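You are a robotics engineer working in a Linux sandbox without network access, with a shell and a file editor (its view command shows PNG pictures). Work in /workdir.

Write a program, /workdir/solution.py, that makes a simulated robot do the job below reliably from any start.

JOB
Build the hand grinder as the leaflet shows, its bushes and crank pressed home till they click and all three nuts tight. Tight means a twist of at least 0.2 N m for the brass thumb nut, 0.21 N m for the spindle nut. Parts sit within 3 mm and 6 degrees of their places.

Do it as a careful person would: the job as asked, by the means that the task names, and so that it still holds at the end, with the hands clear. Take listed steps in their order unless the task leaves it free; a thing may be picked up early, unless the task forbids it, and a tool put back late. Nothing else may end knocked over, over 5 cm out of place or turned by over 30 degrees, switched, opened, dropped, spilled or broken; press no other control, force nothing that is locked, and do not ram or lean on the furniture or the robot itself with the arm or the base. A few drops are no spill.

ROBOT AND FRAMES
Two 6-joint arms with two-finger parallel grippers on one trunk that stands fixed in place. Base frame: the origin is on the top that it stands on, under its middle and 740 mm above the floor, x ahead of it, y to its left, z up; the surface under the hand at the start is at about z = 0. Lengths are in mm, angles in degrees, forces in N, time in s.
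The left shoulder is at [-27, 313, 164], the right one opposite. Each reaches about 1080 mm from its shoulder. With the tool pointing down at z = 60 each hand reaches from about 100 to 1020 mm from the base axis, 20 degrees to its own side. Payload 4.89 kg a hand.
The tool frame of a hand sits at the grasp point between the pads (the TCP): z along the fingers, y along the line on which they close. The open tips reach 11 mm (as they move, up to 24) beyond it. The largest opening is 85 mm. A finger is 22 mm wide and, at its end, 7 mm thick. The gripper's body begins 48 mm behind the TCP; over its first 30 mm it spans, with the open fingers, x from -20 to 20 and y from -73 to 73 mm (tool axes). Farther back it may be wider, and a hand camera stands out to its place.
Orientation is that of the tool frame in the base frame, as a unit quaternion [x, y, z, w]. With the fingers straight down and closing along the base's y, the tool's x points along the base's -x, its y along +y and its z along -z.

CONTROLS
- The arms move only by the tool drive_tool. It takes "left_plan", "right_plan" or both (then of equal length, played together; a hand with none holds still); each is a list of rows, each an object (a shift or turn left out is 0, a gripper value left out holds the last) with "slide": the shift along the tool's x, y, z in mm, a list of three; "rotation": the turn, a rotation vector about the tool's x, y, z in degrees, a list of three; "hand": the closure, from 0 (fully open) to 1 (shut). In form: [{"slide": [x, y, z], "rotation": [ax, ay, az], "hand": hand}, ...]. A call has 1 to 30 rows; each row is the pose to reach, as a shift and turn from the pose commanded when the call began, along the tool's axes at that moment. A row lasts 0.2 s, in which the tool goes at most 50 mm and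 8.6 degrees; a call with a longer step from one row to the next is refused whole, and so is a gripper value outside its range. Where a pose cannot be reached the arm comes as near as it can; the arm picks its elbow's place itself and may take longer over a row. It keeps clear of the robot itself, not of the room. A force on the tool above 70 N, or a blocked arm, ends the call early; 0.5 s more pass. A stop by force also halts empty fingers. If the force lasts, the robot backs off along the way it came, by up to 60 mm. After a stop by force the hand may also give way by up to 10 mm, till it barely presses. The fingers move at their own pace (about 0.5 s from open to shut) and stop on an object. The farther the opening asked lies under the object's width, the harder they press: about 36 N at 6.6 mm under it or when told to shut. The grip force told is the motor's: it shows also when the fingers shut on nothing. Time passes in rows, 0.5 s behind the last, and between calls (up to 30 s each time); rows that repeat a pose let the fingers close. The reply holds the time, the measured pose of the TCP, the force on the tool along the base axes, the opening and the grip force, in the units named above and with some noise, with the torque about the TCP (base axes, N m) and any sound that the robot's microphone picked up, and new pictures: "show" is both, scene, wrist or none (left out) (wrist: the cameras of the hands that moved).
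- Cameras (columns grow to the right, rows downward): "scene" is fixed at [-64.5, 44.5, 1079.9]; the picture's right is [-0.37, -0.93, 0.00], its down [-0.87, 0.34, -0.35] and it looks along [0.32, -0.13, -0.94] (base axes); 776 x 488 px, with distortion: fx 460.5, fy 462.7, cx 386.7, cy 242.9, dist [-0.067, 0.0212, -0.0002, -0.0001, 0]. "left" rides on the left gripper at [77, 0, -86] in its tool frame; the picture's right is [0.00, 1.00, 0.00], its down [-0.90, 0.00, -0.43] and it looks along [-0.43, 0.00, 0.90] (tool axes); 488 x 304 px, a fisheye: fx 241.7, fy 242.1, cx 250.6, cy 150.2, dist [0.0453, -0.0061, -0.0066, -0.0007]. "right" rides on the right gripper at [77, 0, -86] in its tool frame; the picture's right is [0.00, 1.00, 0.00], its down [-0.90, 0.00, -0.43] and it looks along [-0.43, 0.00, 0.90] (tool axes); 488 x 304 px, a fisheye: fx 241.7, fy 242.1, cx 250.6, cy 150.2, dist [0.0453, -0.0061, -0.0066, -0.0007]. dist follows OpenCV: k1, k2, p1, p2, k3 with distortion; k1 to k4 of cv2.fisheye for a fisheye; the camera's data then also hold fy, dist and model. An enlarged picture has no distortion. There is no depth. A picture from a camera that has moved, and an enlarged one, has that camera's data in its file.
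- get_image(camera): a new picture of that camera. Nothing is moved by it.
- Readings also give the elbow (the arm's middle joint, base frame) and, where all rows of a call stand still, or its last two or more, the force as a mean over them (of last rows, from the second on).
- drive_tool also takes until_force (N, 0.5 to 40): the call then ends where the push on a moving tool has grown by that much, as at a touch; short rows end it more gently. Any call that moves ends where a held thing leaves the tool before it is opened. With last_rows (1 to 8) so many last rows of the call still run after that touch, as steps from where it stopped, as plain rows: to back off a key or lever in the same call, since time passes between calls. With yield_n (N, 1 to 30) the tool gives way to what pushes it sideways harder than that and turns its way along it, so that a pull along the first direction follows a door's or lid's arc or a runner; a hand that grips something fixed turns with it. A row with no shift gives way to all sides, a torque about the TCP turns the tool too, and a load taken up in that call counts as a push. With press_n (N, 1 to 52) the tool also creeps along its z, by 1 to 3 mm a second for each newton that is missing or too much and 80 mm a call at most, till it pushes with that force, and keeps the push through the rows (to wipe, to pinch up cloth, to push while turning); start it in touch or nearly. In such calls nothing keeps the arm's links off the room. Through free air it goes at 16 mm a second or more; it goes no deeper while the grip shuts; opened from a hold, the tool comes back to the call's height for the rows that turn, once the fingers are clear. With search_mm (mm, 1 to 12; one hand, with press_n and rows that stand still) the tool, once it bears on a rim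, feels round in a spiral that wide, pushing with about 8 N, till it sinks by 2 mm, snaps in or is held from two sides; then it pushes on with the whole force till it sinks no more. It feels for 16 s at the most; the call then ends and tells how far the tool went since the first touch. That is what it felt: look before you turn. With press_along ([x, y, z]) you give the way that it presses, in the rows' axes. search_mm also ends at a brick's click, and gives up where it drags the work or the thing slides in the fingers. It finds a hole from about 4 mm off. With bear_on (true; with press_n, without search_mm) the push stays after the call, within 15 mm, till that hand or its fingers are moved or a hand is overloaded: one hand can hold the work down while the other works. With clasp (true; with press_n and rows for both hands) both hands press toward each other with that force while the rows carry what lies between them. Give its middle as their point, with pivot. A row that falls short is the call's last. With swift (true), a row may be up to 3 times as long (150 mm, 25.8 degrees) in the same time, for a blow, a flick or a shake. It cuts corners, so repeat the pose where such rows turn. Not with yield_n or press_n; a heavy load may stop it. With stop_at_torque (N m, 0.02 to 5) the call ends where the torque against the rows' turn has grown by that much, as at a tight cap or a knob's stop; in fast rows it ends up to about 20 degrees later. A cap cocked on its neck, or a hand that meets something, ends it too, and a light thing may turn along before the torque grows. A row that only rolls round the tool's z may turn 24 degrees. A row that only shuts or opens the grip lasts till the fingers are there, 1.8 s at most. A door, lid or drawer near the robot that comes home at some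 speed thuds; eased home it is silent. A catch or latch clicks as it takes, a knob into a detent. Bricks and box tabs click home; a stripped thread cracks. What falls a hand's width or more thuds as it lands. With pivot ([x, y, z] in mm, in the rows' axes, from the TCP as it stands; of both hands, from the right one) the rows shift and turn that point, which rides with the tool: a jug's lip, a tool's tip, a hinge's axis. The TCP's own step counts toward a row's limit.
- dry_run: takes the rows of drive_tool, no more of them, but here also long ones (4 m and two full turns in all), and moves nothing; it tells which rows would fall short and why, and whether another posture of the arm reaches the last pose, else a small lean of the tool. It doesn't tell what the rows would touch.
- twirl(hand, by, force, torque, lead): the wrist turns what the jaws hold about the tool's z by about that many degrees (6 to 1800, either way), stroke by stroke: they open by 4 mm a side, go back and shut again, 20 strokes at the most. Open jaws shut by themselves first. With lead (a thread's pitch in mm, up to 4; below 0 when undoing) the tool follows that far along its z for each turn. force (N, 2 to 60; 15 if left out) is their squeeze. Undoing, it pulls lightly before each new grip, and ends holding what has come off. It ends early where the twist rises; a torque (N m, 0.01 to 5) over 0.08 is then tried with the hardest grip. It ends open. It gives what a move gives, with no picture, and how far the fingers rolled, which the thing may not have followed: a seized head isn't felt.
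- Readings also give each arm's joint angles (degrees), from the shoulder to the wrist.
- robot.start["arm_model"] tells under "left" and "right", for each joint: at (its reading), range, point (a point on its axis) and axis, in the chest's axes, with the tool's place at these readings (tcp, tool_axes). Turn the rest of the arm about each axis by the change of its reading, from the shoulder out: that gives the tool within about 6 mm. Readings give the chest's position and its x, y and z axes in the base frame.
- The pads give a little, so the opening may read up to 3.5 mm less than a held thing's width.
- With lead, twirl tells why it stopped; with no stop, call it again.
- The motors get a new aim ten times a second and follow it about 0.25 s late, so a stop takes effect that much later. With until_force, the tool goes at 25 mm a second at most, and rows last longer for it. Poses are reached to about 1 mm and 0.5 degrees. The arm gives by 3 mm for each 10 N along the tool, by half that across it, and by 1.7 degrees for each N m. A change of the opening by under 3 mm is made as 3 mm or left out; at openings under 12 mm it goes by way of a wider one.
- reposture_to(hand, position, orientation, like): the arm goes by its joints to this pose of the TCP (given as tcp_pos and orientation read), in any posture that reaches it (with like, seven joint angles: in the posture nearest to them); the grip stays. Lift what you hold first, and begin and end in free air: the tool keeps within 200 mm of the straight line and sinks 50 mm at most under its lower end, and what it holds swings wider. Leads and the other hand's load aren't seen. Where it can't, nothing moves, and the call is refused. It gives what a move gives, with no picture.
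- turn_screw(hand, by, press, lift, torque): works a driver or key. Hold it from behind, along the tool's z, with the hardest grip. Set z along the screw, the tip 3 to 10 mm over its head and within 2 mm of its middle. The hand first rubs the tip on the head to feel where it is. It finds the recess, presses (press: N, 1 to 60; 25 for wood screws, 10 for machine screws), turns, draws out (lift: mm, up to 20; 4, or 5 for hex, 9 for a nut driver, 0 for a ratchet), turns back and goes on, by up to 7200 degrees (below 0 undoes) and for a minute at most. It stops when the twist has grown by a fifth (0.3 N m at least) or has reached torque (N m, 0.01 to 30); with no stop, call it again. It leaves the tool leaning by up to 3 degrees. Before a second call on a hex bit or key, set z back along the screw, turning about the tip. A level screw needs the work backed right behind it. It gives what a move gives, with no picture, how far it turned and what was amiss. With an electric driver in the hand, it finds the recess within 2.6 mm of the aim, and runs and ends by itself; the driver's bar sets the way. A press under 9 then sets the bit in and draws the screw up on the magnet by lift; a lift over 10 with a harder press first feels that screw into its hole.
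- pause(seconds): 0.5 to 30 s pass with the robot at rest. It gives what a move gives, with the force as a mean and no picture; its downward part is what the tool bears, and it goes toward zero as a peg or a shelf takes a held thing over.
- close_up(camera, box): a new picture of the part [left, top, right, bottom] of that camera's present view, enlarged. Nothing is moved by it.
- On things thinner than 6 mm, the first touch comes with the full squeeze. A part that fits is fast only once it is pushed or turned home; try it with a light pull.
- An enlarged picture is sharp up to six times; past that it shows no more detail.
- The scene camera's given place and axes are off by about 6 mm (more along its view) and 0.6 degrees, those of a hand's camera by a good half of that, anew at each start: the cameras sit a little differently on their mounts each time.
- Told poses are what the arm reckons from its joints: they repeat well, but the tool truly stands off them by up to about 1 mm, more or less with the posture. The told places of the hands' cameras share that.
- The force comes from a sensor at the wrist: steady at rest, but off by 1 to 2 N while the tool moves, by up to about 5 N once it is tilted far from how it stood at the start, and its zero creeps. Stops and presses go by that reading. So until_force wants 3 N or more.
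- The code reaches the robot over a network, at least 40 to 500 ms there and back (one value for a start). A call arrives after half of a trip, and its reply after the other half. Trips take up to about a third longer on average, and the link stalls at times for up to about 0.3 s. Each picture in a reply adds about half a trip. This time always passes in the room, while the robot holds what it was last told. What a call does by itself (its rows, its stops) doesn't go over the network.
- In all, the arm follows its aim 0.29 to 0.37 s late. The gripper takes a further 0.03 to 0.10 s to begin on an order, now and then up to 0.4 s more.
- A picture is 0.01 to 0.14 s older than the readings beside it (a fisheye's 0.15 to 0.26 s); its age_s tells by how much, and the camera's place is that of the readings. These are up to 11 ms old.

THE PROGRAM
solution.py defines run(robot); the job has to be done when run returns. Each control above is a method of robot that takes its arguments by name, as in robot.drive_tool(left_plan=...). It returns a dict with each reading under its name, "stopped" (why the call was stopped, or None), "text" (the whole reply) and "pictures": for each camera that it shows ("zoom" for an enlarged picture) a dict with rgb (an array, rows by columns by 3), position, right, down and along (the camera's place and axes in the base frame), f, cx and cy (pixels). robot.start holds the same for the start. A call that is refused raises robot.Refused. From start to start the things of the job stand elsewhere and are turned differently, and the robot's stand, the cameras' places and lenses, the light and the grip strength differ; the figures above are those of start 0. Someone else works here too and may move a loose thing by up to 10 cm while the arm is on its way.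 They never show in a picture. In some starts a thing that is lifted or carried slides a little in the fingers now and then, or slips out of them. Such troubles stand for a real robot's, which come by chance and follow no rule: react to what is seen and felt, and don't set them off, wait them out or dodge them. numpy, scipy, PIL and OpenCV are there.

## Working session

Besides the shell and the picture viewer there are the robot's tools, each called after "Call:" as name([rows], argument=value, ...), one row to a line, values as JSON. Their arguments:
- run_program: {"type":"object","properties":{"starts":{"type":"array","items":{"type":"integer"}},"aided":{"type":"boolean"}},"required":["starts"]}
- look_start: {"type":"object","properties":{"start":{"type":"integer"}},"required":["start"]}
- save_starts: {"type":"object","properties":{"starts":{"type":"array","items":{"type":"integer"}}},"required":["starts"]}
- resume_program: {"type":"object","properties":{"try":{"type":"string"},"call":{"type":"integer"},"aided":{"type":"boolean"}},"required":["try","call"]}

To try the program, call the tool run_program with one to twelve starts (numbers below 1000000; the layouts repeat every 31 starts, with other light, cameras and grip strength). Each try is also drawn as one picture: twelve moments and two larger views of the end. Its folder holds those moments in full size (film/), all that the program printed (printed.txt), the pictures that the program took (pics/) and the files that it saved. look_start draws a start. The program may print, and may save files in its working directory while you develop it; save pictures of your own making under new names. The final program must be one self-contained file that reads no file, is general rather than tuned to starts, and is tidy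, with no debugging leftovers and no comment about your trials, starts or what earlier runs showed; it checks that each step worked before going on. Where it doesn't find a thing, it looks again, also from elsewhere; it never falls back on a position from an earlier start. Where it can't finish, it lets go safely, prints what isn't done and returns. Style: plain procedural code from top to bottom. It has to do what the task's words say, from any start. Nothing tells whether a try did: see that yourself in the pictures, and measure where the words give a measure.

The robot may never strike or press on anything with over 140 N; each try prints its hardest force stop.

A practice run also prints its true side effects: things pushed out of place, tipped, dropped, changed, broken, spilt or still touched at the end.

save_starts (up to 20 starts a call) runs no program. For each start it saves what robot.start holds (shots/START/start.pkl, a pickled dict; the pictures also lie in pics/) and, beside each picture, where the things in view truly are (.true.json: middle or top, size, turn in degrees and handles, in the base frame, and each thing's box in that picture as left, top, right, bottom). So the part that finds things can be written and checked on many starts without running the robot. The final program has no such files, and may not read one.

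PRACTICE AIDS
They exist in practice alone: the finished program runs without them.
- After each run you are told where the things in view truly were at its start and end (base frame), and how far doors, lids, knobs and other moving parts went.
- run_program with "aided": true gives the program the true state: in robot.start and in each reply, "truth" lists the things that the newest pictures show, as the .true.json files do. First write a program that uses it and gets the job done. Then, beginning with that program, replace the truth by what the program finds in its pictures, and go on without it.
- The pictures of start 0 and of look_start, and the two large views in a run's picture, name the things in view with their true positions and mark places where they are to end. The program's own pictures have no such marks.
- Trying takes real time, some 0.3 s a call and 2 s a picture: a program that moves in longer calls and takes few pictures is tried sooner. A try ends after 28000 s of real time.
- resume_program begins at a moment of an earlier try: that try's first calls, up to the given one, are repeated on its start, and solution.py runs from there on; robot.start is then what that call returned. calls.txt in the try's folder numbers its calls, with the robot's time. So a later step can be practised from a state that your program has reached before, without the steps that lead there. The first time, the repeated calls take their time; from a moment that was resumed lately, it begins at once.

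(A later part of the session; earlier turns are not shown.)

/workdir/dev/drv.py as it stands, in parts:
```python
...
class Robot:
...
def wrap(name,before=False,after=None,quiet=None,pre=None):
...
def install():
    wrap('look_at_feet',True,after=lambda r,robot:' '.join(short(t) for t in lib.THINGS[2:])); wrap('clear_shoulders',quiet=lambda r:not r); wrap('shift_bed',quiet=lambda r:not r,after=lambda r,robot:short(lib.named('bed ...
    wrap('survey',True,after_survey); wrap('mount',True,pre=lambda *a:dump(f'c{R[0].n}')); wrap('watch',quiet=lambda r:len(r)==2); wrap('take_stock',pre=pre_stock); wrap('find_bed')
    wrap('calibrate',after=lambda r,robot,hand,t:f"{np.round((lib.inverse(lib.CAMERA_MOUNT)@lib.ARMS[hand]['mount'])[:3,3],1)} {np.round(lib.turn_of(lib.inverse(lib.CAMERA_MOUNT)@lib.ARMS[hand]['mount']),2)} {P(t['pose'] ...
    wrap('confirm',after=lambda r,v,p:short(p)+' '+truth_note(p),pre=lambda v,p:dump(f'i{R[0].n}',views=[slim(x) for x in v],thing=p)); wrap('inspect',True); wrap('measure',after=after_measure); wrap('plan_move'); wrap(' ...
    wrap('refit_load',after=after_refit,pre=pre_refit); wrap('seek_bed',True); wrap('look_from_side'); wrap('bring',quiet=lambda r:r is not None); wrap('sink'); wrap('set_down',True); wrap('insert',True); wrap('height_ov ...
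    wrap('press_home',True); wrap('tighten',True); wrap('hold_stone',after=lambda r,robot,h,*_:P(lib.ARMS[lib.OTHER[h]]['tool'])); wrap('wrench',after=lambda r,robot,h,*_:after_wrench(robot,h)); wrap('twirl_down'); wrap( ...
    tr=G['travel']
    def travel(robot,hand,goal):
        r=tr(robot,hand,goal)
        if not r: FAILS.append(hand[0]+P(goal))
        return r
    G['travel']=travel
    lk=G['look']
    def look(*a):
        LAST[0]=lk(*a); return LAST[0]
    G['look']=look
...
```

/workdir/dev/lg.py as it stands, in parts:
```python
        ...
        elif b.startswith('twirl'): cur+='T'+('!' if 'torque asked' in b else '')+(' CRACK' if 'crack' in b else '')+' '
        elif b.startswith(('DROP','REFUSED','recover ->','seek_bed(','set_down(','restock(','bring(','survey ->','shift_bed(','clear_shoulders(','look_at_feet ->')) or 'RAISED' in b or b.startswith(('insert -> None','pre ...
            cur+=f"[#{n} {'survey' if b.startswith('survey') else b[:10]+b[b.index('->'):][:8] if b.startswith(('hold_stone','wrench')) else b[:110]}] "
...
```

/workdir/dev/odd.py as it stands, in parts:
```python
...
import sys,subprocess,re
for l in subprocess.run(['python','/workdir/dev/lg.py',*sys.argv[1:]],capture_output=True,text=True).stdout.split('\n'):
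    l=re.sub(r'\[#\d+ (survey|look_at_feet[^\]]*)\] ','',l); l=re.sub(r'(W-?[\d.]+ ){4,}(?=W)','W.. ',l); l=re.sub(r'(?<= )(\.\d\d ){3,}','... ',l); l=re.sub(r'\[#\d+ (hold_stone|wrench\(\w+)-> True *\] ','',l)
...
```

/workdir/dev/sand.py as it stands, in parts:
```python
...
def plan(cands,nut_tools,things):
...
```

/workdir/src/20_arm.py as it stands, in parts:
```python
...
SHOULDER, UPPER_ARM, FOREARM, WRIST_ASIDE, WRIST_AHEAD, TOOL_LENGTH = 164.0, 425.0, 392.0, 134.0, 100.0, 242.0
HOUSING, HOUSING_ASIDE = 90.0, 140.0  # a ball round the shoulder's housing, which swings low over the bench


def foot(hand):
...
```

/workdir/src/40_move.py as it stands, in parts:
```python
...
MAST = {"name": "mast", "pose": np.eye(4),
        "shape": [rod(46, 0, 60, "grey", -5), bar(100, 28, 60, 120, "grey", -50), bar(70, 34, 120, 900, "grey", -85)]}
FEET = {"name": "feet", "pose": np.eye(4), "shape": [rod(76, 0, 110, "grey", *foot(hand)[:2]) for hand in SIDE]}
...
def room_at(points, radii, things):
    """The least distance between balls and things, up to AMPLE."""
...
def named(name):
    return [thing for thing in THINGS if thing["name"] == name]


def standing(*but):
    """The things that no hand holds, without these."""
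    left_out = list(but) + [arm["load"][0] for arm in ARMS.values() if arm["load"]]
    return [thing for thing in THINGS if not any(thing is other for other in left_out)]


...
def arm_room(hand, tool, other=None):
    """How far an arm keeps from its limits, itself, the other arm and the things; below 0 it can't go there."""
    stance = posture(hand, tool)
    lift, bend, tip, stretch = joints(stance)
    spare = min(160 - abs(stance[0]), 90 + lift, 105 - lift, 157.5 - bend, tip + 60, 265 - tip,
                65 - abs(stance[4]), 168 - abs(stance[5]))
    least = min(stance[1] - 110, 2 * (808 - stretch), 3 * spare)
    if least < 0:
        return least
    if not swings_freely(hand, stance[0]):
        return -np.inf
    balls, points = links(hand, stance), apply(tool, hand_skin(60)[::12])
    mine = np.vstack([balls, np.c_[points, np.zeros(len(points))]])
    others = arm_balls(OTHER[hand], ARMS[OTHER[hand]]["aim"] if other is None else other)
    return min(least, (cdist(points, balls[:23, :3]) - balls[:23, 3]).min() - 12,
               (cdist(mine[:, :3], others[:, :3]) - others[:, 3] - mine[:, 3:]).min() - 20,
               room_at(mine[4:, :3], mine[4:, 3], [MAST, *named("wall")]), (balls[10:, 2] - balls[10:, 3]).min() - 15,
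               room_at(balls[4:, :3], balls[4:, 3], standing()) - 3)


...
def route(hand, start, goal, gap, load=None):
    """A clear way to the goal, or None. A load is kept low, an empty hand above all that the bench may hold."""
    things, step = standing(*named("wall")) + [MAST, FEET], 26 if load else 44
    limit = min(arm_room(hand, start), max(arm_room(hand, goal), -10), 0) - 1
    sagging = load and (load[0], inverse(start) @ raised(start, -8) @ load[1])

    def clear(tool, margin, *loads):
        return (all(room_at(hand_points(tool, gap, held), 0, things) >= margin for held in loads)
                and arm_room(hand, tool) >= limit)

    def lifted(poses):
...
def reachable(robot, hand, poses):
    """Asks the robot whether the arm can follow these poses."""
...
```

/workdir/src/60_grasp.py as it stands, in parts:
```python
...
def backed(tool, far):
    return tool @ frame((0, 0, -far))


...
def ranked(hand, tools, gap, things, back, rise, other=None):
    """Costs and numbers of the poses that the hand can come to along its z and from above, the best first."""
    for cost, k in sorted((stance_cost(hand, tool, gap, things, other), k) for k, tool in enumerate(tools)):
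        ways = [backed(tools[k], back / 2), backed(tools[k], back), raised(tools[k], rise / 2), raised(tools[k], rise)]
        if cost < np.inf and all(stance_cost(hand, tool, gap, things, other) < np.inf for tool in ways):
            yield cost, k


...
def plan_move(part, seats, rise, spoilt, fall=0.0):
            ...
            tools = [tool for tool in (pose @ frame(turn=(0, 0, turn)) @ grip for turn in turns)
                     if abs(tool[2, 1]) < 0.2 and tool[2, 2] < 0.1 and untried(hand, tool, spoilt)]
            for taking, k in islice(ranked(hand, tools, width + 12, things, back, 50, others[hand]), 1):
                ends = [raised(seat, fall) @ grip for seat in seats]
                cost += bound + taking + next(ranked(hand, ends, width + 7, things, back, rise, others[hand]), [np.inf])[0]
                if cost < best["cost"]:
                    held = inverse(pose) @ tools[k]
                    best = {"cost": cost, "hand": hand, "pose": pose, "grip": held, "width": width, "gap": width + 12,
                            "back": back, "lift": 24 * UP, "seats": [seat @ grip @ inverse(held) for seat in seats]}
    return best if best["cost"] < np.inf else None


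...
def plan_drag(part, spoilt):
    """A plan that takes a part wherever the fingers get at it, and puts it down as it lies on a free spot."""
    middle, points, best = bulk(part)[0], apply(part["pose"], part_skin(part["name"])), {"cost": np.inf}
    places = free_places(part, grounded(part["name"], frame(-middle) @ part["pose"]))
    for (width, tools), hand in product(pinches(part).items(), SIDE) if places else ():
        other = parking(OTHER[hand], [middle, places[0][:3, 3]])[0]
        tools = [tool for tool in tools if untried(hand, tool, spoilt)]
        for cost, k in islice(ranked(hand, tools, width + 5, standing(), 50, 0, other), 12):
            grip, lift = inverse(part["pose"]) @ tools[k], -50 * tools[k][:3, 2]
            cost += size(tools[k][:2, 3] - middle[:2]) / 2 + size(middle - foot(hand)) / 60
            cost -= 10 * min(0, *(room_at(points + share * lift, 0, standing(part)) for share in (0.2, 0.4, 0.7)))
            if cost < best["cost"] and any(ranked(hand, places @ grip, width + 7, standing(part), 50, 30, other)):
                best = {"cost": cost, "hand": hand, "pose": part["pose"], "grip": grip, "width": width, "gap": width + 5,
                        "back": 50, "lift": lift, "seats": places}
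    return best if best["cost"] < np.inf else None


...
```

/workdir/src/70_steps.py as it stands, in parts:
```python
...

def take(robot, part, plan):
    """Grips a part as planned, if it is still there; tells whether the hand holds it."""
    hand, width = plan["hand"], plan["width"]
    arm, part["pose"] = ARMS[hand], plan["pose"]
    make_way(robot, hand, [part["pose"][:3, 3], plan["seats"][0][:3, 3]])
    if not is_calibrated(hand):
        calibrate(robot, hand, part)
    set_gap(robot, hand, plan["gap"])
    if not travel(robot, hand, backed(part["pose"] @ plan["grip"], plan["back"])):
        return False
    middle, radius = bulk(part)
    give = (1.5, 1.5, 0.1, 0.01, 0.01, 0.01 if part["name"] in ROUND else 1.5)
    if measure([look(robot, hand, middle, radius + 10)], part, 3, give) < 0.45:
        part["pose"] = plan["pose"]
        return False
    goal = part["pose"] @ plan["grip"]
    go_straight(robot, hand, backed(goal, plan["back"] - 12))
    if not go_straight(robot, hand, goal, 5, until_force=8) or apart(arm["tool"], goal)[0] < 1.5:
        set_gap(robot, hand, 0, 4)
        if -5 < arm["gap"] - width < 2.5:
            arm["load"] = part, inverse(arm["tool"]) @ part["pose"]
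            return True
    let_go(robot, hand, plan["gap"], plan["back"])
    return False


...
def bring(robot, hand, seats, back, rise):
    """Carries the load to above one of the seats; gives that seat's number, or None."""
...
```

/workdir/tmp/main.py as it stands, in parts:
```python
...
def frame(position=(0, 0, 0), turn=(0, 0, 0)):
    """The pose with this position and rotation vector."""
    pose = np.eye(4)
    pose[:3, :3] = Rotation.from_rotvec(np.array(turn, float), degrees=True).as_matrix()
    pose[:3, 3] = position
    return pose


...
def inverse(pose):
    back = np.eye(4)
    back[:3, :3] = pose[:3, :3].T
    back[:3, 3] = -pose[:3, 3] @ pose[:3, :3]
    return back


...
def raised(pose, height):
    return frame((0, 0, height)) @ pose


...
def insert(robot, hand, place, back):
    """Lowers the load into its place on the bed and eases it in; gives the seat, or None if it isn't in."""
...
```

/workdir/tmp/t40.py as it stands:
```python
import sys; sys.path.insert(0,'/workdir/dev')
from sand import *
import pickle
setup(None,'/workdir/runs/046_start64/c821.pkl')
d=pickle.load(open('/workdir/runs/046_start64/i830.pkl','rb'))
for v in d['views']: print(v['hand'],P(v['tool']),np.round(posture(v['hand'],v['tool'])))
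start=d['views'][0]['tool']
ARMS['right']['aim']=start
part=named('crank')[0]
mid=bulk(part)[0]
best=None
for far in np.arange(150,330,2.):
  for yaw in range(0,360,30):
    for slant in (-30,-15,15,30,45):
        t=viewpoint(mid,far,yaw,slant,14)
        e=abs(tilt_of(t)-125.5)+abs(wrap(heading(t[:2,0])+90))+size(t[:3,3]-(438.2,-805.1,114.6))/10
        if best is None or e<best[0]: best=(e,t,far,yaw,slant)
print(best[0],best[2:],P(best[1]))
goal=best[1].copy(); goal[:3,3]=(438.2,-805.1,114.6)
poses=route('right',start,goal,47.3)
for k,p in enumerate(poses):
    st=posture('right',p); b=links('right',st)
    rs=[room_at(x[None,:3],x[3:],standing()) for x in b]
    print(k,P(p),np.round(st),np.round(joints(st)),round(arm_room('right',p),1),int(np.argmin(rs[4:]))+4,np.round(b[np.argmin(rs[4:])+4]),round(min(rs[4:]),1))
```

```bash
cd /workdir && cat src/50_measure.py src/52_find.py
```

```text
# ------------------------------------------------------------------ measuring


def new_thing(name, pose, shape=None):
    return {"name": name, "pose": pose, "shape": [dict(prism) for prism in shape or SHAPES[name]]}


def neighbours(thing):
    """The shapes and poses of the things that may hide this one."""
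    middle, radius = bulk(thing)
    return [(other["shape"], other["pose"]) for other in THINGS if other is not thing and other["name"] in SHAPES
            and size(bulk(other)[0] - middle) < radius + bulk(other)[1] + 40]


def read_teeth(views, thing, others):
    """Turns each wheel of a thing so that its teeth lie on those in the views."""
    for prism in thing["shape"]:
        if not prism["teeth"]:
            continue
        turns = np.linspace(0, 360 / prism["teeth"], 36, endpoint=False)
        scores = np.zeros(len(turns))
        ring, along = (at_height(xy, z) for xy, z in zip(tooth_outline(prism), (prism["high"], 0)))
        for view in views:
            seen = in_sight(view, apply(thing["pose"], ring), [(thing["shape"], thing["pose"])] + others)
            for k, turn in enumerate(turns if seen.sum() > 20 else ()):
                pose = thing["pose"] @ frame((*prism["at"], 0), (0, 0, turn)) @ frame((*-prism["at"], 0))
                pixels, normals = pixels_and_normals(view, apply(pose, ring[seen]), along[seen] @ pose[:3, :3].T)
                slope = contrast(view, pixels, normals, 1).mean(1)
                scores[k] += (slope / (slope + 2 * view["faint"])).sum()
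        prism["phase"] += turns[(2 * scores + np.roll(scores, 1) + np.roll(scores, -1)).argmax()]


def measure(views, thing, reach, give):
    """Puts a thing where the views show it, at most reach away; gives how well they bear it out."""
    others, shape = neighbours(thing), thing["shape"]
    if reach:
        thing["pose"] = slide_to_edges(views[0], shape, thing["pose"], np.eye(3)[:2], reach, others)
    for _ in range(2 if any(prism["teeth"] for prism in shape) else 1):
        read_teeth(views, thing, others)
        thing["pose"] = fit(views, shape, thing["pose"], np.array(give), others=others)
    agreed = []
    for view in views:
        shift = (fit([view], shape, thing["pose"], np.array([0.7, 0.7, 0.7, 0, 0, 0]), others=others) - thing["pose"])[:3, 3]
        shift *= min(1, 0.7 * view["slack"] / max(size(shift), 0.1))
        agreed.append(support(view, shape, frame(shift) @ thing["pose"], others))
    return min(agreed)


def calibrate(robot, hand, thing):
    """Finds how the camera sits on a hand, from views of one thing from all round."""
    arm, views = ARMS[hand], []
    middle, radius = bulk(thing)
    middle = middle * (1, 1, 0.4)
    swing = posture(hand, pointing_down(middle, 0))[0]
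    turns = (-135, -80, -25, 30, 85, 140)
    if posture(hand, arm["tool"])[5] * SIDE[hand] > 0:
        turns = turns[::-1]
    for turn, above in zip(turns, (22, 4, 22, 4, 22, 4)):
        tools = [viewpoint(middle, far, swing + turn + more, 25.5 + above - pitch, above)
                 for pitch in (0, 15, -15, 30) for far in (140 + radius, 220 + radius) for more in (0, -20, 20)]
        if go_to_one(robot, hand, tools):
            views.append(look(robot, hand, middle, radius))
    matches, others, shape = [], neighbours(thing), thing["shape"]
    for view in views:
        pose = slide_to_edges(view, shape, thing["pose"], np.eye(3)[:2], 14, others)
        pose = fit([view], shape, pose, np.array([5, 5, 5, 1, 1, 3]), others=others, reach=3)
        if support(view, shape, pose, others) > 0.3:
            points, tangents = edges(view, shape, pose, others)
            pixels, normals = pixels_and_normals(view, apply(pose, points), tangents @ pose[:3, :3].T)
            offset, trust = nearest_edges(view, pixels, normals, 1.0)
            matches.append((view, points, pixels + offset[:, None] * normals, normals * np.sqrt(trust)[:, None]))
    if len(matches) < 3:
        return False

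    def misfit(x):
        pose, mount = frame((*x[6:8], 0)) @ thing["pose"] @ frame(turn=(0, 0, x[8])), CAMERA_MOUNT @ frame(x[:3], x[3:6])
        errors = [((project({**view, "pose": view["tool"] @ mount}, apply(pose, points)) - pixels) * normals).sum(1)
                  for view, points, pixels, normals in matches]
        return np.concatenate(errors + [x / (1.5, 1.5, 2.5, 0.2, 0.2, 0.2, 9, 9, 9)])

    best = least_squares(misfit, np.zeros(9), loss="soft_l1")
    if np.median(np.abs(best.fun)) > 1.0:
        return False
    arm.update(mount=CAMERA_MOUNT @ frame(best.x[:3], best.x[3:6]), slack=1.5)
    thing["pose"] = frame((*best.x[6:8], 0)) @ thing["pose"] @ frame(turn=(0, 0, best.x[8]))
    return True


# ------------------------------------------------------------------ telling things by colour and outline
# Hues are log ratios of red to green and of green to blue, taken against those of the bench.

HUES = {"wood": (0, 0), "brown": (0.17, 0.03), "grey": (-0.13, -0.21), "green": (-0.55, 0.02), "orange": (0.27, 0.33),
        "yellow": (0.03, 0.55), "pink": (0.2, -0.24), "red": (0.7, -0.1), "blue": (-0.5, -0.6)}
LABELS = ["hidden", "shade", *HUES, "dark", "pale"]
PASSES_FOR = {
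    "grey": {"grey": 1, "dark": 1, "pale": 1, "shade": 0}, "dark": {"dark": 1, "grey": 0.7, "shade": 0.2},
    "pale": {"pale": 1, "grey": 0.9}, "green": {"green": 1, "dark": 0}, "orange": {"orange": 1, "brown": 0.1, "red": 0.3, "yellow": 0.1},
    "yellow": {"yellow": 1, "orange": 0.2, "wood": -0.6}, "pink": {"pink": 1, "red": 0.3, "pale": 0.3, "brown": 0},
    "red": {"red": 1, "orange": 0.3, "pink": 0.3, "brown": 0}, "wood": {"wood": 0.4, "brown": 0.5, "orange": 0.4},
}
WORTH = {colour: np.float32([{"hidden": 0, "wood": -1, "brown": -1, **passes}.get(label, -0.4) for label in LABELS])
         for colour, passes in PASSES_FOR.items()}
MAIN_COLOUR = {"bed": "green", "bridge": "green", "stone": "pink", "crank": "red", "drive gear": "yellow",
               "thumb nut": "yellow", "bush": "orange"}
# The ways a part can rest: its tilt, and its turn about its own axis before that.
RESTS = {
    "bed": [(0, 0)], "bush": [(0, 0), (76, 0), (180, 0)], "pinion": [(0, 0), (98, 0)],
    "double gear": [(0, 0), (32, 0), (90, 0), (125, 0)], "drive gear": [(0, 0), (47, 0), (90, 0), (120, 0)],
    "pillar": [(0, 0), (90, 0)], "bridge": [(0, 0), (90, 90)], "flange": [(0, 0), (90, 0)],
    "thumb nut": [(0, 0), (90, 0), (180, 0)], "stone": [(0, 0), (90, 0)], "spindle nut": [(0, 0), (90, 0), (180, 0)],
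    "tool rest": [(0, 0), (80, 0), (84, 90), (180, 0)],
    "crank": [(0, 0), (23, 0), (90, 87), (90, -87), (141, 180)],
}
ROUND = ("bush", "pinion", "double gear", "drive gear", "pillar", "flange", "thumb nut", "stone", "spindle nut")
RACK_TOP = 22.0


@lru_cache(maxsize=None)
def corners(half_x, half_y, corner, low, high):
    angles = (np.arange(16) + 0.5) * np.pi / 8
    out = np.c_[np.cos(angles), np.sin(angles)]
    ring = np.sign(out) * (half_x - corner, half_y - corner) + 1.01 * corner * out
    return np.vstack([at_height(ring, low), at_height(ring, high)])


def patches(view, shape, pose):
    """The colour and the outline in the picture of each prism of a shape, the farthest first."""
    local = inverse(view["pose"]) @ pose
    height = inverse(local)[2, 3]
    found = []
    for prism in sorted(solids(shape), key=lambda prism: -abs(prism["low"] + prism["high"] - 2 * height)):
        points = apply(local, corners(*prism["half"], prism["corner"], prism["low"], prism["high"]) + (*prism["at"], 0))
        if points[:, 2].max() > 5:
            pixels = points[:, :2] / np.maximum(points[:, 2:], 5) * view["f"] + view["centre"]
            found.append((prism["colour"], cv2.convexHull(pixels.astype(np.float32))[:, 0]))
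    return found


def fill(image, polygon, value, rim=0):
    polygon = np.rint(polygon * 8).astype(np.int32)
    cv2.fillConvexPoly(image, polygon, value, cv2.LINE_8, 3)
    if rim:
        cv2.polylines(image, [polygon], True, value, 2 * rim, cv2.LINE_8, 3)
    return image


def own_body(view):
    """Where the robot itself is in a view."""
    mask = np.zeros(view["rgb"].shape[:2], np.uint8)
    for shape, pose in view["blockers"]:
        for _, polygon in patches(view, shape, pose):
            fill(mask, polygon, 1, int(view["f"] / 40))
    for *middle, radius in view["balls"]:
        if apply(inverse(view["pose"]), middle)[2] > radius + 15:
            rim = middle + (radius + 15) * BALL
            fill(mask, cv2.convexHull(project(view, rim).astype(np.float32))[:, 0], 1)
    return mask > 0


def read_colours(view):
    """Gives each pixel of a view a label, and tells how much redder than the bench it is."""
    light = np.log(view["smooth"] + 6)
    tone = np.dstack([-np.diff(light, axis=2), light.mean(2)])
    robot, small = own_body(view), tone[2::4, 2::4]
    rows, columns = np.mgrid[2:tone.shape[0]:4, 2:tone.shape[1]:4]
    ahead = on_level(view, np.c_[columns.ravel(), rows.ravel()], 0)[:, 0].reshape(rows.shape)
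    bench = (ahead > -60) & (ahead < 680) & (small[..., 2] > 3.8) & ~robot[2::4, 2::4]
    woods = ARMS[view["hand"]]["woods"]
    woods += [np.median(small[bench], axis=0)] if bench.sum() > 500 else []
    wood = usual = np.float32(np.median(woods or [(0.16, 0.25, 4.9)], axis=0))
    for blur in (0, 0, 0, 18, 14):
        like = bench[..., None] * np.exp(-((small - wood)[..., :2] ** 2).sum(2, keepdims=True) / 0.07 ** 2)
        wood = whole = ((small * like).sum((0, 1)) + 20 * usual) / (like.sum() + 20)
        if blur:
            wood = ((cv2.GaussianBlur(small * like, (0, 0), blur) + 0.02 * whole)
                    / (cv2.GaussianBlur(like, (0, 0), blur)[..., None] + 0.02))
    view["redness"] = (tone - whole) @ np.float32([1, 0.4, 0])
    tone -= cv2.resize(wood, tone.shape[1::-1])
    hues = np.float32(list(HUES.values()))
    label = (2 + (tone[..., :2] @ hues.T - (hues ** 2).sum(1) / 2).argmax(2)).astype(np.uint8)
    grey, plain, light = label == LABELS.index("grey"), label <= LABELS.index("brown"), tone[..., 2]
    label[plain & (light < -0.7)] = LABELS.index("shade")
    label[grey & (light < -0.45) | plain & (light < -1.1)] = LABELS.index("dark")
    label[grey & (light > 0.15) | plain & (light > 0.45)] = LABELS.index("pale")
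    label[(tone[..., 0] < -0.11) & (tone[..., 1] > 0) & (light > 0.08) & plain] = LABELS.index("yellow")
    view["label"] = label * ~robot
    return view


def explain(views, things, least=0.0):
    """Strikes from the views' labels what these things account for with at least this worth."""
    for view in views:
        for thing in things:
            far = size(bulk(thing)[0] - view["pose"][:3, 3])
            for colour, polygon in patches(view, thing["shape"], thing["pose"]):
                if (polygon.max(0) > 0).all() and (polygon.min(0) < view["left"].shape[::-1]).all():
                    mask = fill(np.zeros_like(view["left"]), polygon, 1, int(view["slack"] * view["f"] / far) + 2) > 0
                    if colour in WORTH:
                        mask &= WORTH[colour][view["left"]] >= least
                    view["left"][mask] = 0


def unexplained(views, things, least=0.0):
    """Starts each view's labels afresh, without those of these things."""
    for view in views:
        view["left"] = view["label"].copy()
    explain(views, things, least)


def likeness(view, shape, pose, shifts, cell):
    """For each shift of a shape, the area that the view bears out less what it denies; and the shape's area there."""
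    middle = apply(pose, [*shape[0]["at"], shape[0]["high"]])
    depth = apply(inverse(view["pose"]), middle)[2]
    pixels = project(view, middle + np.vstack([np.zeros(3), np.eye(3)]))
    if depth < 40 or np.abs(pixels[0] - np.array(view["left"].shape[::-1]) / 2).max() > 0.6 * max(view["left"].shape):
        return np.zeros(len(shifts)), 1.0
    parts = patches(view, shape, pose)
    spread = np.vstack([polygon for _, polygon in parts])
    cell *= max(1, np.ptp(spread, axis=0).max() * depth / view["f"] / 110)
    scale = depth / view["f"] / cell
    moves = shifts @ (pixels[1:] - pixels[0]) * scale
    slack = round(view["slack"] / cell)
    margin, low = int(np.abs(moves).max()) + slack + 2, np.floor(spread.min(0) * scale) - 4
    extent = (np.ceil(spread.max(0) * scale) + 5 - low).astype(int)
    colours = list(dict.fromkeys(colour for colour, _ in parts))
    drawn = np.zeros(extent[::-1], np.uint8)
    for colour, polygon in parts:
        middle = polygon.mean(0)
        inward = 0.5 / np.maximum(np.hypot(*(polygon - middle).T)[:, None], 1e-6)
        fill(drawn, polygon * scale - (polygon - middle) * inward - low, 1 + colours.index(colour))
    rim = (cv2.dilate(drawn, np.ones((7, 7))) > 0) & (cv2.dilate(drawn, np.ones((3, 3))) == 0)
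    label = cv2.warpAffine(view["left"], np.c_[np.eye(2) * scale, margin - low], tuple(extent + 2 * margin),
                           flags=cv2.INTER_NEAREST)
    worth = [WORTH[colour] for colour in colours]
    layers = zip(worth + [-np.float32(np.max(worth, axis=0) > 0.6)], [drawn == 1 + k for k in range(len(worth))] + [rim])
    scores = sum(cv2.matchTemplate(values[label], np.float32(mask), cv2.TM_CCORR) for values, mask in layers)
    scores = 0.85 * cv2.dilate(scores, np.ones((2 * slack + 1,) * 2)) + 0.15 * scores
    return sample(scores, (moves + margin)[None])[0] * cell ** 2, np.count_nonzero(drawn) * cell ** 2


@lru_cache(maxsize=None)
def shift_grid(reach, heights, step):
    steps = np.arange(-int(reach / step), int(reach / step) + 1) * step
    return np.array([(x, y, z) for z in heights for x in steps for y in steps if np.hypot(x, y) <= reach])


def compare(views, name, pose, reach, heights=(0,), cell=1.2):
    """A guess at a part, shifted to where it agrees best with the views, and how sure the best two views make it."""
    shifts = shift_grid(round(reach), heights, cell)
    scores, areas = zip(*[likeness(view, SHAPES[name], pose, shifts, cell) for view in views])
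    best = sum(scores).argmax()
    shares = sorted(score[best] / area for score, area in zip(scores, areas) if score.any())
    return {"name": name, "pose": frame(shifts[best]) @ pose, "score": sum(scores)[best],
            "sure": np.mean(shares[-2:] or 0) + min(shares + [0]) / 2}


def turned_to_fit(views, guess, axes, angles, heights=(0,)):
    """Turns a guess about its middle for as long as it gets better."""
    guess = compare(views, guess["name"], guess["pose"], 4, heights)
    for angle in angles:
        middle = apply(guess["pose"], part_skin(guess["name"]).mean(0))
        for axis in axes:
            turns = [frame(middle, side * angle * np.array(axis)) @ frame(-middle) for side in (-1, 1)]
            guess = max([guess] + [compare(views, guess["name"], turn @ guess["pose"], 4, heights) for turn in turns],
                        key=lambda guess: guess["score"])
    return guess


def resting(name, tilt, spin):
    """The pose of a part that rests on the bench in this way, with its middle over the origin."""
    pose = frame(turn=(0, tilt, 0)) @ frame(turn=(0, 0, spin))
    points = apply(pose, part_skin(name))
    return frame(-np.r_[points[:, :2].mean(0), points[:, 2].min()]) @ pose


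@lru_cache(maxsize=None)
def resting_poses(name):
    """All the poses in which a part may rest over the origin, and the height of its middle in each."""
    poses = []
    for tilt, spin in RESTS[name]:
        for yaw in range(0, 360, 360 if name in ROUND and tilt % 180 == 0 else 20):
            poses.append(frame(turn=(0, 0, yaw)) @ resting(name, tilt, spin))
    return [(pose, apply(pose, part_skin(name))[:, 2].mean()) for pose in poses]


@lru_cache(maxsize=None)
def blob_areas(name):
    """The least and the greatest area that a part's blob may have."""
    areas = [cv2.contourArea(cv2.convexHull(np.float32(part_skin(name)[:, axes]))) for axes in ([0, 1], [0, 2], [1, 2])]
    return 0.3 * min(areas), 1.7 * max(areas)


def blobs(views, colour):
    """The patches of a colour in the views, as area, view and middle, the largest first."""
    found = []
    for view in views:
        mask = cv2.morphologyEx(np.uint8(WORTH[colour][view["left"]] > 0.6), cv2.MORPH_CLOSE, np.ones((5, 5)))
        _, _, stats, middles = cv2.connectedComponentsWithStats(mask)
        pixel = apply(inverse(view["pose"]), on_level(view, middles, 20))[:, 2] / view["f"]
        found += [(area, view, middle) for area, middle in list(zip(stats[:, 4] * pixel ** 2, middles))[1:] if area > 100]
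    return sorted(found, key=lambda blob: -blob[0])


def floors(spot, *but):
    """The heights of the level faces that may bear a part at a spot."""
    return [0.0] + [thing["pose"][2, 3] + thing["shape"][0]["high"] for thing in standing(*but)
                    if thing["name"] in ("rack", "bed", "bridge", "stone", "flange") and thing["pose"][2, 2] > 0.99
                    and flat_distance(thing["shape"][0], apply(inverse(thing["pose"]), spot)[:2]) < 20]


def levels(spot, *but):
    """The heights at which a part may rest or lean at a spot."""
    return tuple(range(0, int(min(1.5 * max(floors(spot, *but)), 30)) + 1, 2))


def underside(name, pose):
    return apply(pose, part_skin(name))[:, 2].min()


def grounded(name, pose):
    return raised(pose, -underside(name, pose))


def merit(guess):
    """A guess's score, with a preference for upright parts."""
    return guess["score"] - 0.08 * abs(guess["score"]) * (guess["pose"][2, 2] < 0.99)


def recognise(views, area, view, middle, names):
    """The part, and its pose, that best accounts for a blob."""
    heights = levels(on_level(view, middle, 20)[0])
    guesses = [compare([view], name, frame(on_level(view, middle, height + heights[-1] / 2)[0] * (1, 1, 0)) @ pose,
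                       area ** 0.5 / 4 + 3 + heights[-1] / 4 + 35 * (name == "bed"), heights[::5], 2.4)
               for name in names for pose, height in resting_poses(name)]
    guesses.sort(key=lambda guess: -guess["score"])
    if guesses[0]["sure"] < 0.25:
        return guesses[0]
    upright = [[guess for guess in guesses if guess["name"] == name and guess["pose"][2, 2] > 0.99][:2] for name in names]
    guesses = [compare(views, guess["name"], grounded(guess["name"], guess["pose"]), 14 + heights[-1] / 2, heights, 1.8)
               for guess in sum(upright, guesses[:8])]
    guesses.sort(key=merit, reverse=True)
    return max((turned_to_fit(views, guess, [UP], (10, 5, 2)) for guess in guesses[:3 if guesses[0]["sure"] > 0.2 else 1]),
               key=merit)


def find_parts(views, names, within):
    """The parts of these names that the views' labels still show, at places for which within is true."""
    found = []
    for colour in dict.fromkeys([*MAIN_COLOUR.values(), "grey"]):
        kinds = [name for name in names if MAIN_COLOUR.get(name, "grey") == colour]
        for area, view, middle in blobs(views, colour) if kinds else ():
            fitting = [name for name in kinds if blob_areas(name)[0] < area < blob_areas(name)[1]]
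            around = cv2.getRectSubPix(WORTH[colour][view["left"]], (9 + int(area ** 0.5 / 2),) * 2, tuple(middle))
            if fitting and (around > 0.6).sum() > 12 and within(on_level(view, middle, 20)[0]):
                guess = recognise(views, area, view, middle, fitting)
                thing = {**new_thing(guess["name"], guess["pose"]), "sure": guess["sure"]}
                if guess["sure"] > 0.4 and within(bulk(thing)[0]):
                    found.append(thing)
                    explain(views, [thing])
    return found
```

```bash
cd /workdir && for r in 042_start1 046_start70; do grep -n -B4 -A3 "bring(" runs/$r/log.txt | grep -v "measure(" | cut -c1-260; echo; done; grep -n -A6 "seek_bed(" runs/038_start5/log.txt | cut -c1-200 | head -20
```

```text
262-[443 954s]    DRY  row 13, 14, 15, 16, 17, 18, 19, 20, 21, 22, 23, 24, 25, 26, 27, 28 (row 13: the arm would meet the robot's body; short by  !1 travels failed, first r(77.6,-147.7,137.5 t179.9 y-127)
263-[444 954s]    DRY  row 13, 14, 15, 16, 17, 18, 19, 20, 21, 22, 23, 24, 25, 26, 27, 28 (row 13: the arm would meet the robot's body; short by  !1 travels failed, first r(77.5,-147.5,137.5 t179.9 y-112)
264-[445 954s]    DRY  row 13, 14, 15, 16, 17, 18, 19, 20, 21, 22, 23, 24, 25, 26, 27 (row 13: the arm would meet the robot's body; short by 11.  !1 travels failed, first r(77.6,-147.9,137.5 t179.9 y-142)
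265-[446 954s]    DRY  row 13 (row 13: the arm would meet the robot's body; short by 4.0 mm and 1.0 degrees; another posture of the arm reaches   !1 travels failed, first r(77.3,-147.2,137.5 t179.9 y-97)
266:[446 954s]   bring(right [24] 32 29) -> None  cpu28  !1 travels failed, first r(77.5,-148.2,137.5 t179.9 y-157)
267-[446 954s]  insert -> None  cpu28 
268-[446 954s]  set_down(right 32 [48]) 
269-[451 997s]   refit_load(right) -> True moved [ 0.2 -0.4  0.3] turned [ 0.1  0.9 -0. ] gap 26.3 (194.7,90.5,30.3 t0.6 y150) true[196.0, 91.0, 38.0] tilt1 yaw173.0 z[31.0, 45.0]  

276-[433 755s]  take(drive gear(253.4,137.0,49.2 t120.8 y-151)s0.84 plan[left c208 w14 b40 pitch76 tool(313.8,170.5,33.0 t135.2 y-151)]) -> True gap 14.1  
277-[434 756s]  insert(left [-46 0 20.20] 40) 
278-[435 756s]    DRY row 13 (row 13: the arm would meet the robot's body; short by 8.0 mm and 4.0 degrees; another posture of the arm reaches t 
279:[435 756s]   bring(left [24] 40 29) -> None  cpu5  !1 travels failed, first l(228.6,18.7,117.0 t103.9 y47)
280-[435 756s]  insert -> None  cpu5 
281-[435 756s]  set_down(left 40 [48]) 
282:[435 756s]   bring(left [48] 40 30) -> None   
283-[435 756s]  set_down -> False   
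284-[435 756s]  set_down(left 40 [(253.4,137.0,49.2 t120.8 y-151)]) 
285-[439 764s]   refit_load(left) -> True moved [-0.1  0.   0.2] turned [ 0.  -0.8  0.2] gap 14.1 (253.0,137.5,78.7 t120.0 y-151) true[288.0, 157.0, 56.0] tilt120 yaw117.0 z[3.0, 110.0]  

480:[656 1599s]   seek_bed() 
481-[658 1610s]     drive_tool right {} p=[227.9, -115.6, 128.2] F=[2.6, -0.7, 1.0] T=[0.09, 0.37, 0.0] gap=30.8 ['hardest press of base, trunk or arm so far: 72 N'] 
482-[659 1614s]     drive_tool right {} p=[212.9, -150.1, 367.6] F=[2.7, -0.5, 1.2] T=[0.05, 0.38, 0.02] gap=30.8 ['hardest press of base, trunk or arm so far: 72 N'] 
483-[661 1617s]     drive_tool left {} p=[439.7, 366.3, 325.1] F=[-0.1, -1.8, 1.6] T=[0.26, -0.1, -0.08] gap=45.6 ['the left upper arm leant on something, up to 56 N', 'hardest press of base, trunk or
484-[663 1619s]     drive_tool left {} p=[438.5, 363.0, 325.1] F=[0.0, -1.5, 1.5] T=[0.22, -0.09, -0.07] gap=45.6 ['the left upper arm leant on something, up to 103 N', 'hardest press of base, trunk o
485-[665 1620s]     drive_tool left {} p=[436.5, 359.9, 325.1] F=[0.2, -1.7, 0.8] T=[0.23, -0.04, -0.08] gap=45.6 ['the left upper arm leant on something, up to 72 N', 'hardest press of base, trunk or
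486-[667 1622s]     drive_tool left {} p=[435.3, 357.7, 325.1] F=[0.4, -1.5, 1.1] T=[0.21, -0.01, -0.07] gap=45.6 ['the left upper arm leant on something, up to 77 N', 'hardest press of base, trunk or
--
554:[785 1807s]   seek_bed() 
555-[787 1818s]     drive_tool right {} p=[224.9, -120.9, 155.7] F=[2.3, -1.4, 1.0] T=[0.19, 0.32, 0.0] gap=30.8 ['hardest press of base, trunk or arm so far: 80 N'] 
556-[788 1820s]     drive_tool right {} p=[212.4, -149.9, 368.2] F=[2.1, -0.8, 0.8] T=[0.12, 0.31, -0.01] gap=30.8 ['hardest press of base, trunk or arm so far: 80 N'] 
557-[790 1825s]     drive_tool left {} p=[419.0, 322.7, 294.3] F=[-0.6, -1.5, 1.5] T=[0.19, -0.19, -0.09] gap=45.6 ['the left upper arm leant on something, up to 45 N', 'hardest press of base, trunk o
558-[792 1828s]     drive_tool left {} p=[415.0, 312.6, 174.9] F=[1.7, -2.2, 1.8] T=[0.24, -0.16, -0.36] gap=45.6 ['the left upper arm leant on something, up to 27 N', 'hardest press of base, trunk or
559-[795 1831s]     drive_tool left {} p=[417.1, 303.5, 187.3] F=[0.7, -2.2, 1.4] T=[0.21, -0.22, -0.31] gap=45.6 ['the left upper arm leant on something, up to 30 N', 'hardest press of base, trunk or
560-[797 1833s]     drive_tool left {} p=[415.0, 300.0, 193.2] F=[1.1, -2.5, 1.2] T=[0.22, -0.14, -0.36] gap=45.6 ['the left upper arm leant on something, up to 42 N', 'hardest press of base, trunk or
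```

```bash
cd /workdir && export OMP_NUM_THREADS=1 && python - <<'EOF'
import re
def sub(path,a,b,n=1):
    s=open(path).read(); assert s.count(a)==n,(path,a,s.count(a)); open(path,'w').write(s.replace(a,b))
sub('src/40_move.py','''               room_at(balls[4:, :3], balls[4:, 3], standing()) - 3)''',
'''               room_at(balls[4:, :3], balls[4:, 3] + 15 * (balls[4:, 3] < 50), standing()) - 3)''')
sub('src/40_move.py','''standing(*named("wall")) + [MAST, FEET], 26''','''standing(*named("wall"), *(load or ())[:1]) + [MAST, FEET], 26''')
sub('src/60_grasp.py','''                            "back": back, "lift": 24 * UP, "seats": [seat @ grip @ inverse(held) for seat in seats]}''',
'''                            "back": back, "lift": 24 * UP, "rise": rise, "ends": ends,
                            "seats": [seat @ grip @ inverse(held) for seat in seats]}''')
sub('src/60_grasp.py','''"back": 50, "lift": lift, "seats": places}''','''"back": 50, "lift": lift, "rise": 30, "ends": places @ grip, "seats": places}''')
sub('src/70_steps.py','''def take(robot, part, plan):''','''def can_carry(robot, part, plan):
    """Whether the robot has nothing against the way that a part is to go once it is gripped."""
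    hand, ends, rise = plan["hand"], plan["ends"], plan["rise"]
    start, load = frame(plan["lift"]) @ part["pose"] @ plan["grip"], (part, inverse(plan["grip"]))
    for _, k in islice(ranked(hand, ends, plan["width"] + 7, standing(part), plan["back"], rise), 5):
        poses = route(hand, start, raised(ends[k], rise), plan["width"], load)
        if poses is None or reachable(robot, hand, [start, *poses, ends[k]]):
            return True
    return False


def take(robot, part, plan):''')
sub('src/70_steps.py','''    if not travel(robot, hand, backed(part["pose"] @ plan["grip"], plan["back"])):
        return False''','''    if not travel(robot, hand, backed(part["pose"] @ plan["grip"], plan["back"])) or not can_carry(robot, part, plan):
        return False''')
sub('dev/drv.py',"wrap('plan_drag');","wrap('plan_drag'); wrap('can_carry',quiet=lambda r:r);")
sub('dev/lg.py',"'bring(',","'bring(','can_carry(',")
EOF
cat tmp/t33.py | head -50; (time python tmp/t33.py 5 200) 2>&1 | tail -12
```

```text
import sys; sys.path.insert(0,'dev')
from fd import *
import drv
rng=np.random.default_rng(int(sys.argv[1])); T0=time.time(); n=0; kinds={}
runs=sorted(glob.glob('runs/04[234]_start*'))
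while time.time()-T0<float(sys.argv[2]):
    run=rng.choice(runs); cs=sorted(glob.glob(run+'/c*.pkl'),key=lambda f:int(f.split('/c')[-1][:-4]))
    if not cs: continue
    f=rng.choice(cs); d=undump(f); name,place=TO_DO[0]; bed=named('bed')[0]
    if not named(name): continue
    part=named(name)[0]; tl,sp=RESTS[name][rng.integers(len(RESTS[name]))]
    if name=='bridge' and tl or name=='crank' and tl>100 or name=='tool rest' and tl==180: continue
    c=bulk(part)[0]*(1,1,0); to=bed['pose'][:3,3]-c
    for k in range(50):
        at=c+to*rng.uniform(0,1)*(rng.random()<.7)+np.r_[rng.normal(0,50,2),0]
        part['pose']=frame(at,(0,0,rng.uniform(0,360)))@resting(name,tl,sp)
        pts=apply(part['pose'],part_skin(name))
        if room_at(pts,0,standing(part)+[MAST,FEET])>0.3 and pts[:,0].min()>-30: break
    else: continue
    depth,rest,_,turns=SEATS[name]; t=time.time()
    direct=plan_move(part,[bed['pose']@frame(place,(0,0,tn)) for tn in turns],min(depth,131-place[2])+12,[])
    plan=direct or plan_relay(part,[]); n+=1
    kind='direct' if direct else 'none' if not plan else 'drag' if plan['back']==50 else 'relay'; kinds[kind]=kinds.get(kind,0)+1
    if kind in('none','drag'):
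        print(kind,f[5:],drv.short(part),'c',np.round(bulk(part)[0]),[(x['name'],round(room_at(pts,0,[x]))) for x in standing(part)+[MAST,FEET] if room_at(pts,0,[x])<28],round(time.time()-t),flush=True)
        if kind=='none': pickle.dump({'arms':ARMS,'things':THINGS,'todo':TO_DO,'part':part},open(f'tmp/none_{sys.argv[1]}_{n}.pkl','wb'))
print(kinds)
drag 042_start13/c275.pkl pinion(233.4,16.5,19.0 t98.0 y-50)s0.79 c [198.  59.  11.] [('drive gear', 12)] 8
none 043_start9/c395.pkl thumb nut(353.0,160.6,13.1 t90.0 y-126)s0.60 c [349. 155.  13.] [('rack', 3)] 2
{'direct': 24, 'relay': 6, 'drag': 1, 'none': 1}

real	3m22.668s
user	3m20.843s
sys	0m0.123s
```

```bash
cd /workdir && sed -n 14,27p runs/041_start13/log.txt | cut -c1-420
```

```text
[103 205s] shift_bed() -> True bed(228.4,-162.4,-1.5 t0.7 y-81)s0.90  
[103 205s] survey() 
[139 256s]  watch(305pts 460 [] 8) -> 9views  cpu3 
[139 256s]  find_bed(9views) -> bed(232.0,-168.1,-0.0 t0.0 y-85)s0.90   
[168 303s]  watch(414pts 460 9views 4) -> 17views  cpu4  !1 travels failed, first l(355.5,151.9,151.5 t110.5 y-0)
[168 303s]  take_stock(17views [232, -168, 0] 1300) -> [bridge(394.3,12.7,0.0 t0.0 y-60)s0.89 stone(336.8,-393.9,0.0 t0.0 y-10)s0.84 crank(436.2,-386.2,22.9 t141.0 y-95)s0.67 drive gear(200.4,98.0,0.0 t0.0 y0)s0.72 thumb nut(439.4,-162.8,-0.0 t0.0 y3)s0.98 thumb nut(351.3,-281.9,-0.0 t0.0 y5)s0.96 thumb nut(636.6,418.0,12.9 t90.0 y-147)s0.65 bush(434.8,254.5,-0.0 t0.0 y-5)s0.96 bush(233.2,275.0,0.0 t0.0 y0)s0.94 bush
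[168 303s] survey -> None bed(232.0,-168.1,-0.0 t0.0 y-85)s0.90 unknown(0.0,0.0,0.0 t0.0 y0) wall(748.0,0.0,0.0 t0.0 y0) rack(356.0,256.0,0.0 t0.0 y87) rack(496.0,-64.0,0.0 t0.0 y90) clutter(264.0,860.0,0.0 t0.0 y90) clutter(272.0,-892.0,0.0 t0.0 y90) clutter(414.0,-990.0,0.0 t0.0 y82) clutter(396.0,860.0,0.0 t0.0 y90) clutter(396.0,996.0,0.0 t0.0 y90) clutter(572.0,-912.0,0.0 t0.0 y90) clutter(616.0,-1076.0,0.0 t0.0
[168 303s] mount(bush [46 0 15]) 
[168 303s]  inspect(bush(294.5,-59.3,0.0 t0.0 y10)s0.87) 
[173 335s]    drive_tool right {} p=[407.8, -57.7, 72.2] F=[-0.9, 0.1, -3.4] T=[0.0, 0.38, 0.14] gap=35.9 ['the right wrist leant on something, up to 78 N', 'stopped in row 13 (right hand): the arm was blocked (hand on something outside); the commanded pose is now the measured one'] 
[176 338s]    measure(2views bush(294.5,-59.3,0.0 t0.0 y0)s0.87 2 [6]) -> 0.82 (294.5,-60.0,-0.1 t0.0 y0)   !1 travels failed, first r(415.7,-58.5,56.2 t125.5 y180)
[176 338s]   confirm(2views bush(294.5,-59.3,0.0 t0.0 y10)s0.87) -> True bush(294.5,-60.0,-0.1 t0.0 y0)s0.71 true[295.0, -60.0, 11.0] tilt0 yaw-77.0 z[0.0, 22.0]  
[176 338s]  inspect -> bush(294.5,-60.0,-0.1 t0.0 y0)s0.71   
[176 338s]  plan_move(bush(294.5,-60.0,-0.1 t0.0 y0)s0.71 [24] 26 []) -> plan[left c76 w22.6 b32 pitch0 tool(294.5,-60.0,38.9 t180.0 y-162)]  cpu6 
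```

```bash
cd /workdir && export OMP_NUM_THREADS=1 && cat > dev/ed.py <<'EOF'
def sub(path,a,b,n=1):
    s=open('/workdir/'+path).read(); assert s.count(a)==n,(path,a,s.count(a)); open('/workdir/'+path,'w').write(s.replace(a,b))
EOF
python - <<'EOF'
import sys; sys.path.insert(0,'dev')
from ed import sub
sub('src/40_move.py','''               room_at(balls[4:, :3], balls[4:, 3] + 15 * (balls[4:, 3] < 50), standing()) - 3)''',
'''               room_at(balls[4:, :3], np.maximum(balls[:, 3], BULKY)[4:], standing()) - 3)''')
sub('src/20_arm.py','''HOUSING, HOUSING_ASIDE = 90.0, 140.0  # a ball round the shoulder's housing, which swings low over the bench
''','''HOUSING, HOUSING_ASIDE = 90.0, 140.0  # a ball round the shoulder's housing, which swings low over the bench
BULKY = np.repeat([0, 58, 0], [31, 7, 6])  # the radii with which the links at the forearm's end keep off things
''')
EOF
python tmp/t40.py | tail -4
```

```text
12 (450.8,-831.6,153.5 t133.4 y-106) [ -48.  436.  320.  -38.  -29. -137.] [ 17. 126. 181. 370.] 27.0 4 [  60. -420.  164.   60.] 30.0
13 (445.2,-818.9,141.0 t129.5 y-99) [ -47.  419.  295.  -41.  -32. -143.] [ 20. 129. 190. 350.] 27.0 4 [  60. -420.  164.   60.] 30.0
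14 (438.2,-805.1,127.0 t125.5 y-90) [ -45.  401.  267.  -45.  -35. -150.] [ 23. 132. 200. 331.] 5.7 35 [ 334. -612.  197.   42.] 24.7
15 (438.2,-805.1,114.6 t125.5 y-90) [ -45.  401.  255.  -45.  -35. -150.] [ 25. 133. 203. 330.] -6.5 35 [ 334. -612.  185.   42.] 12.5
```

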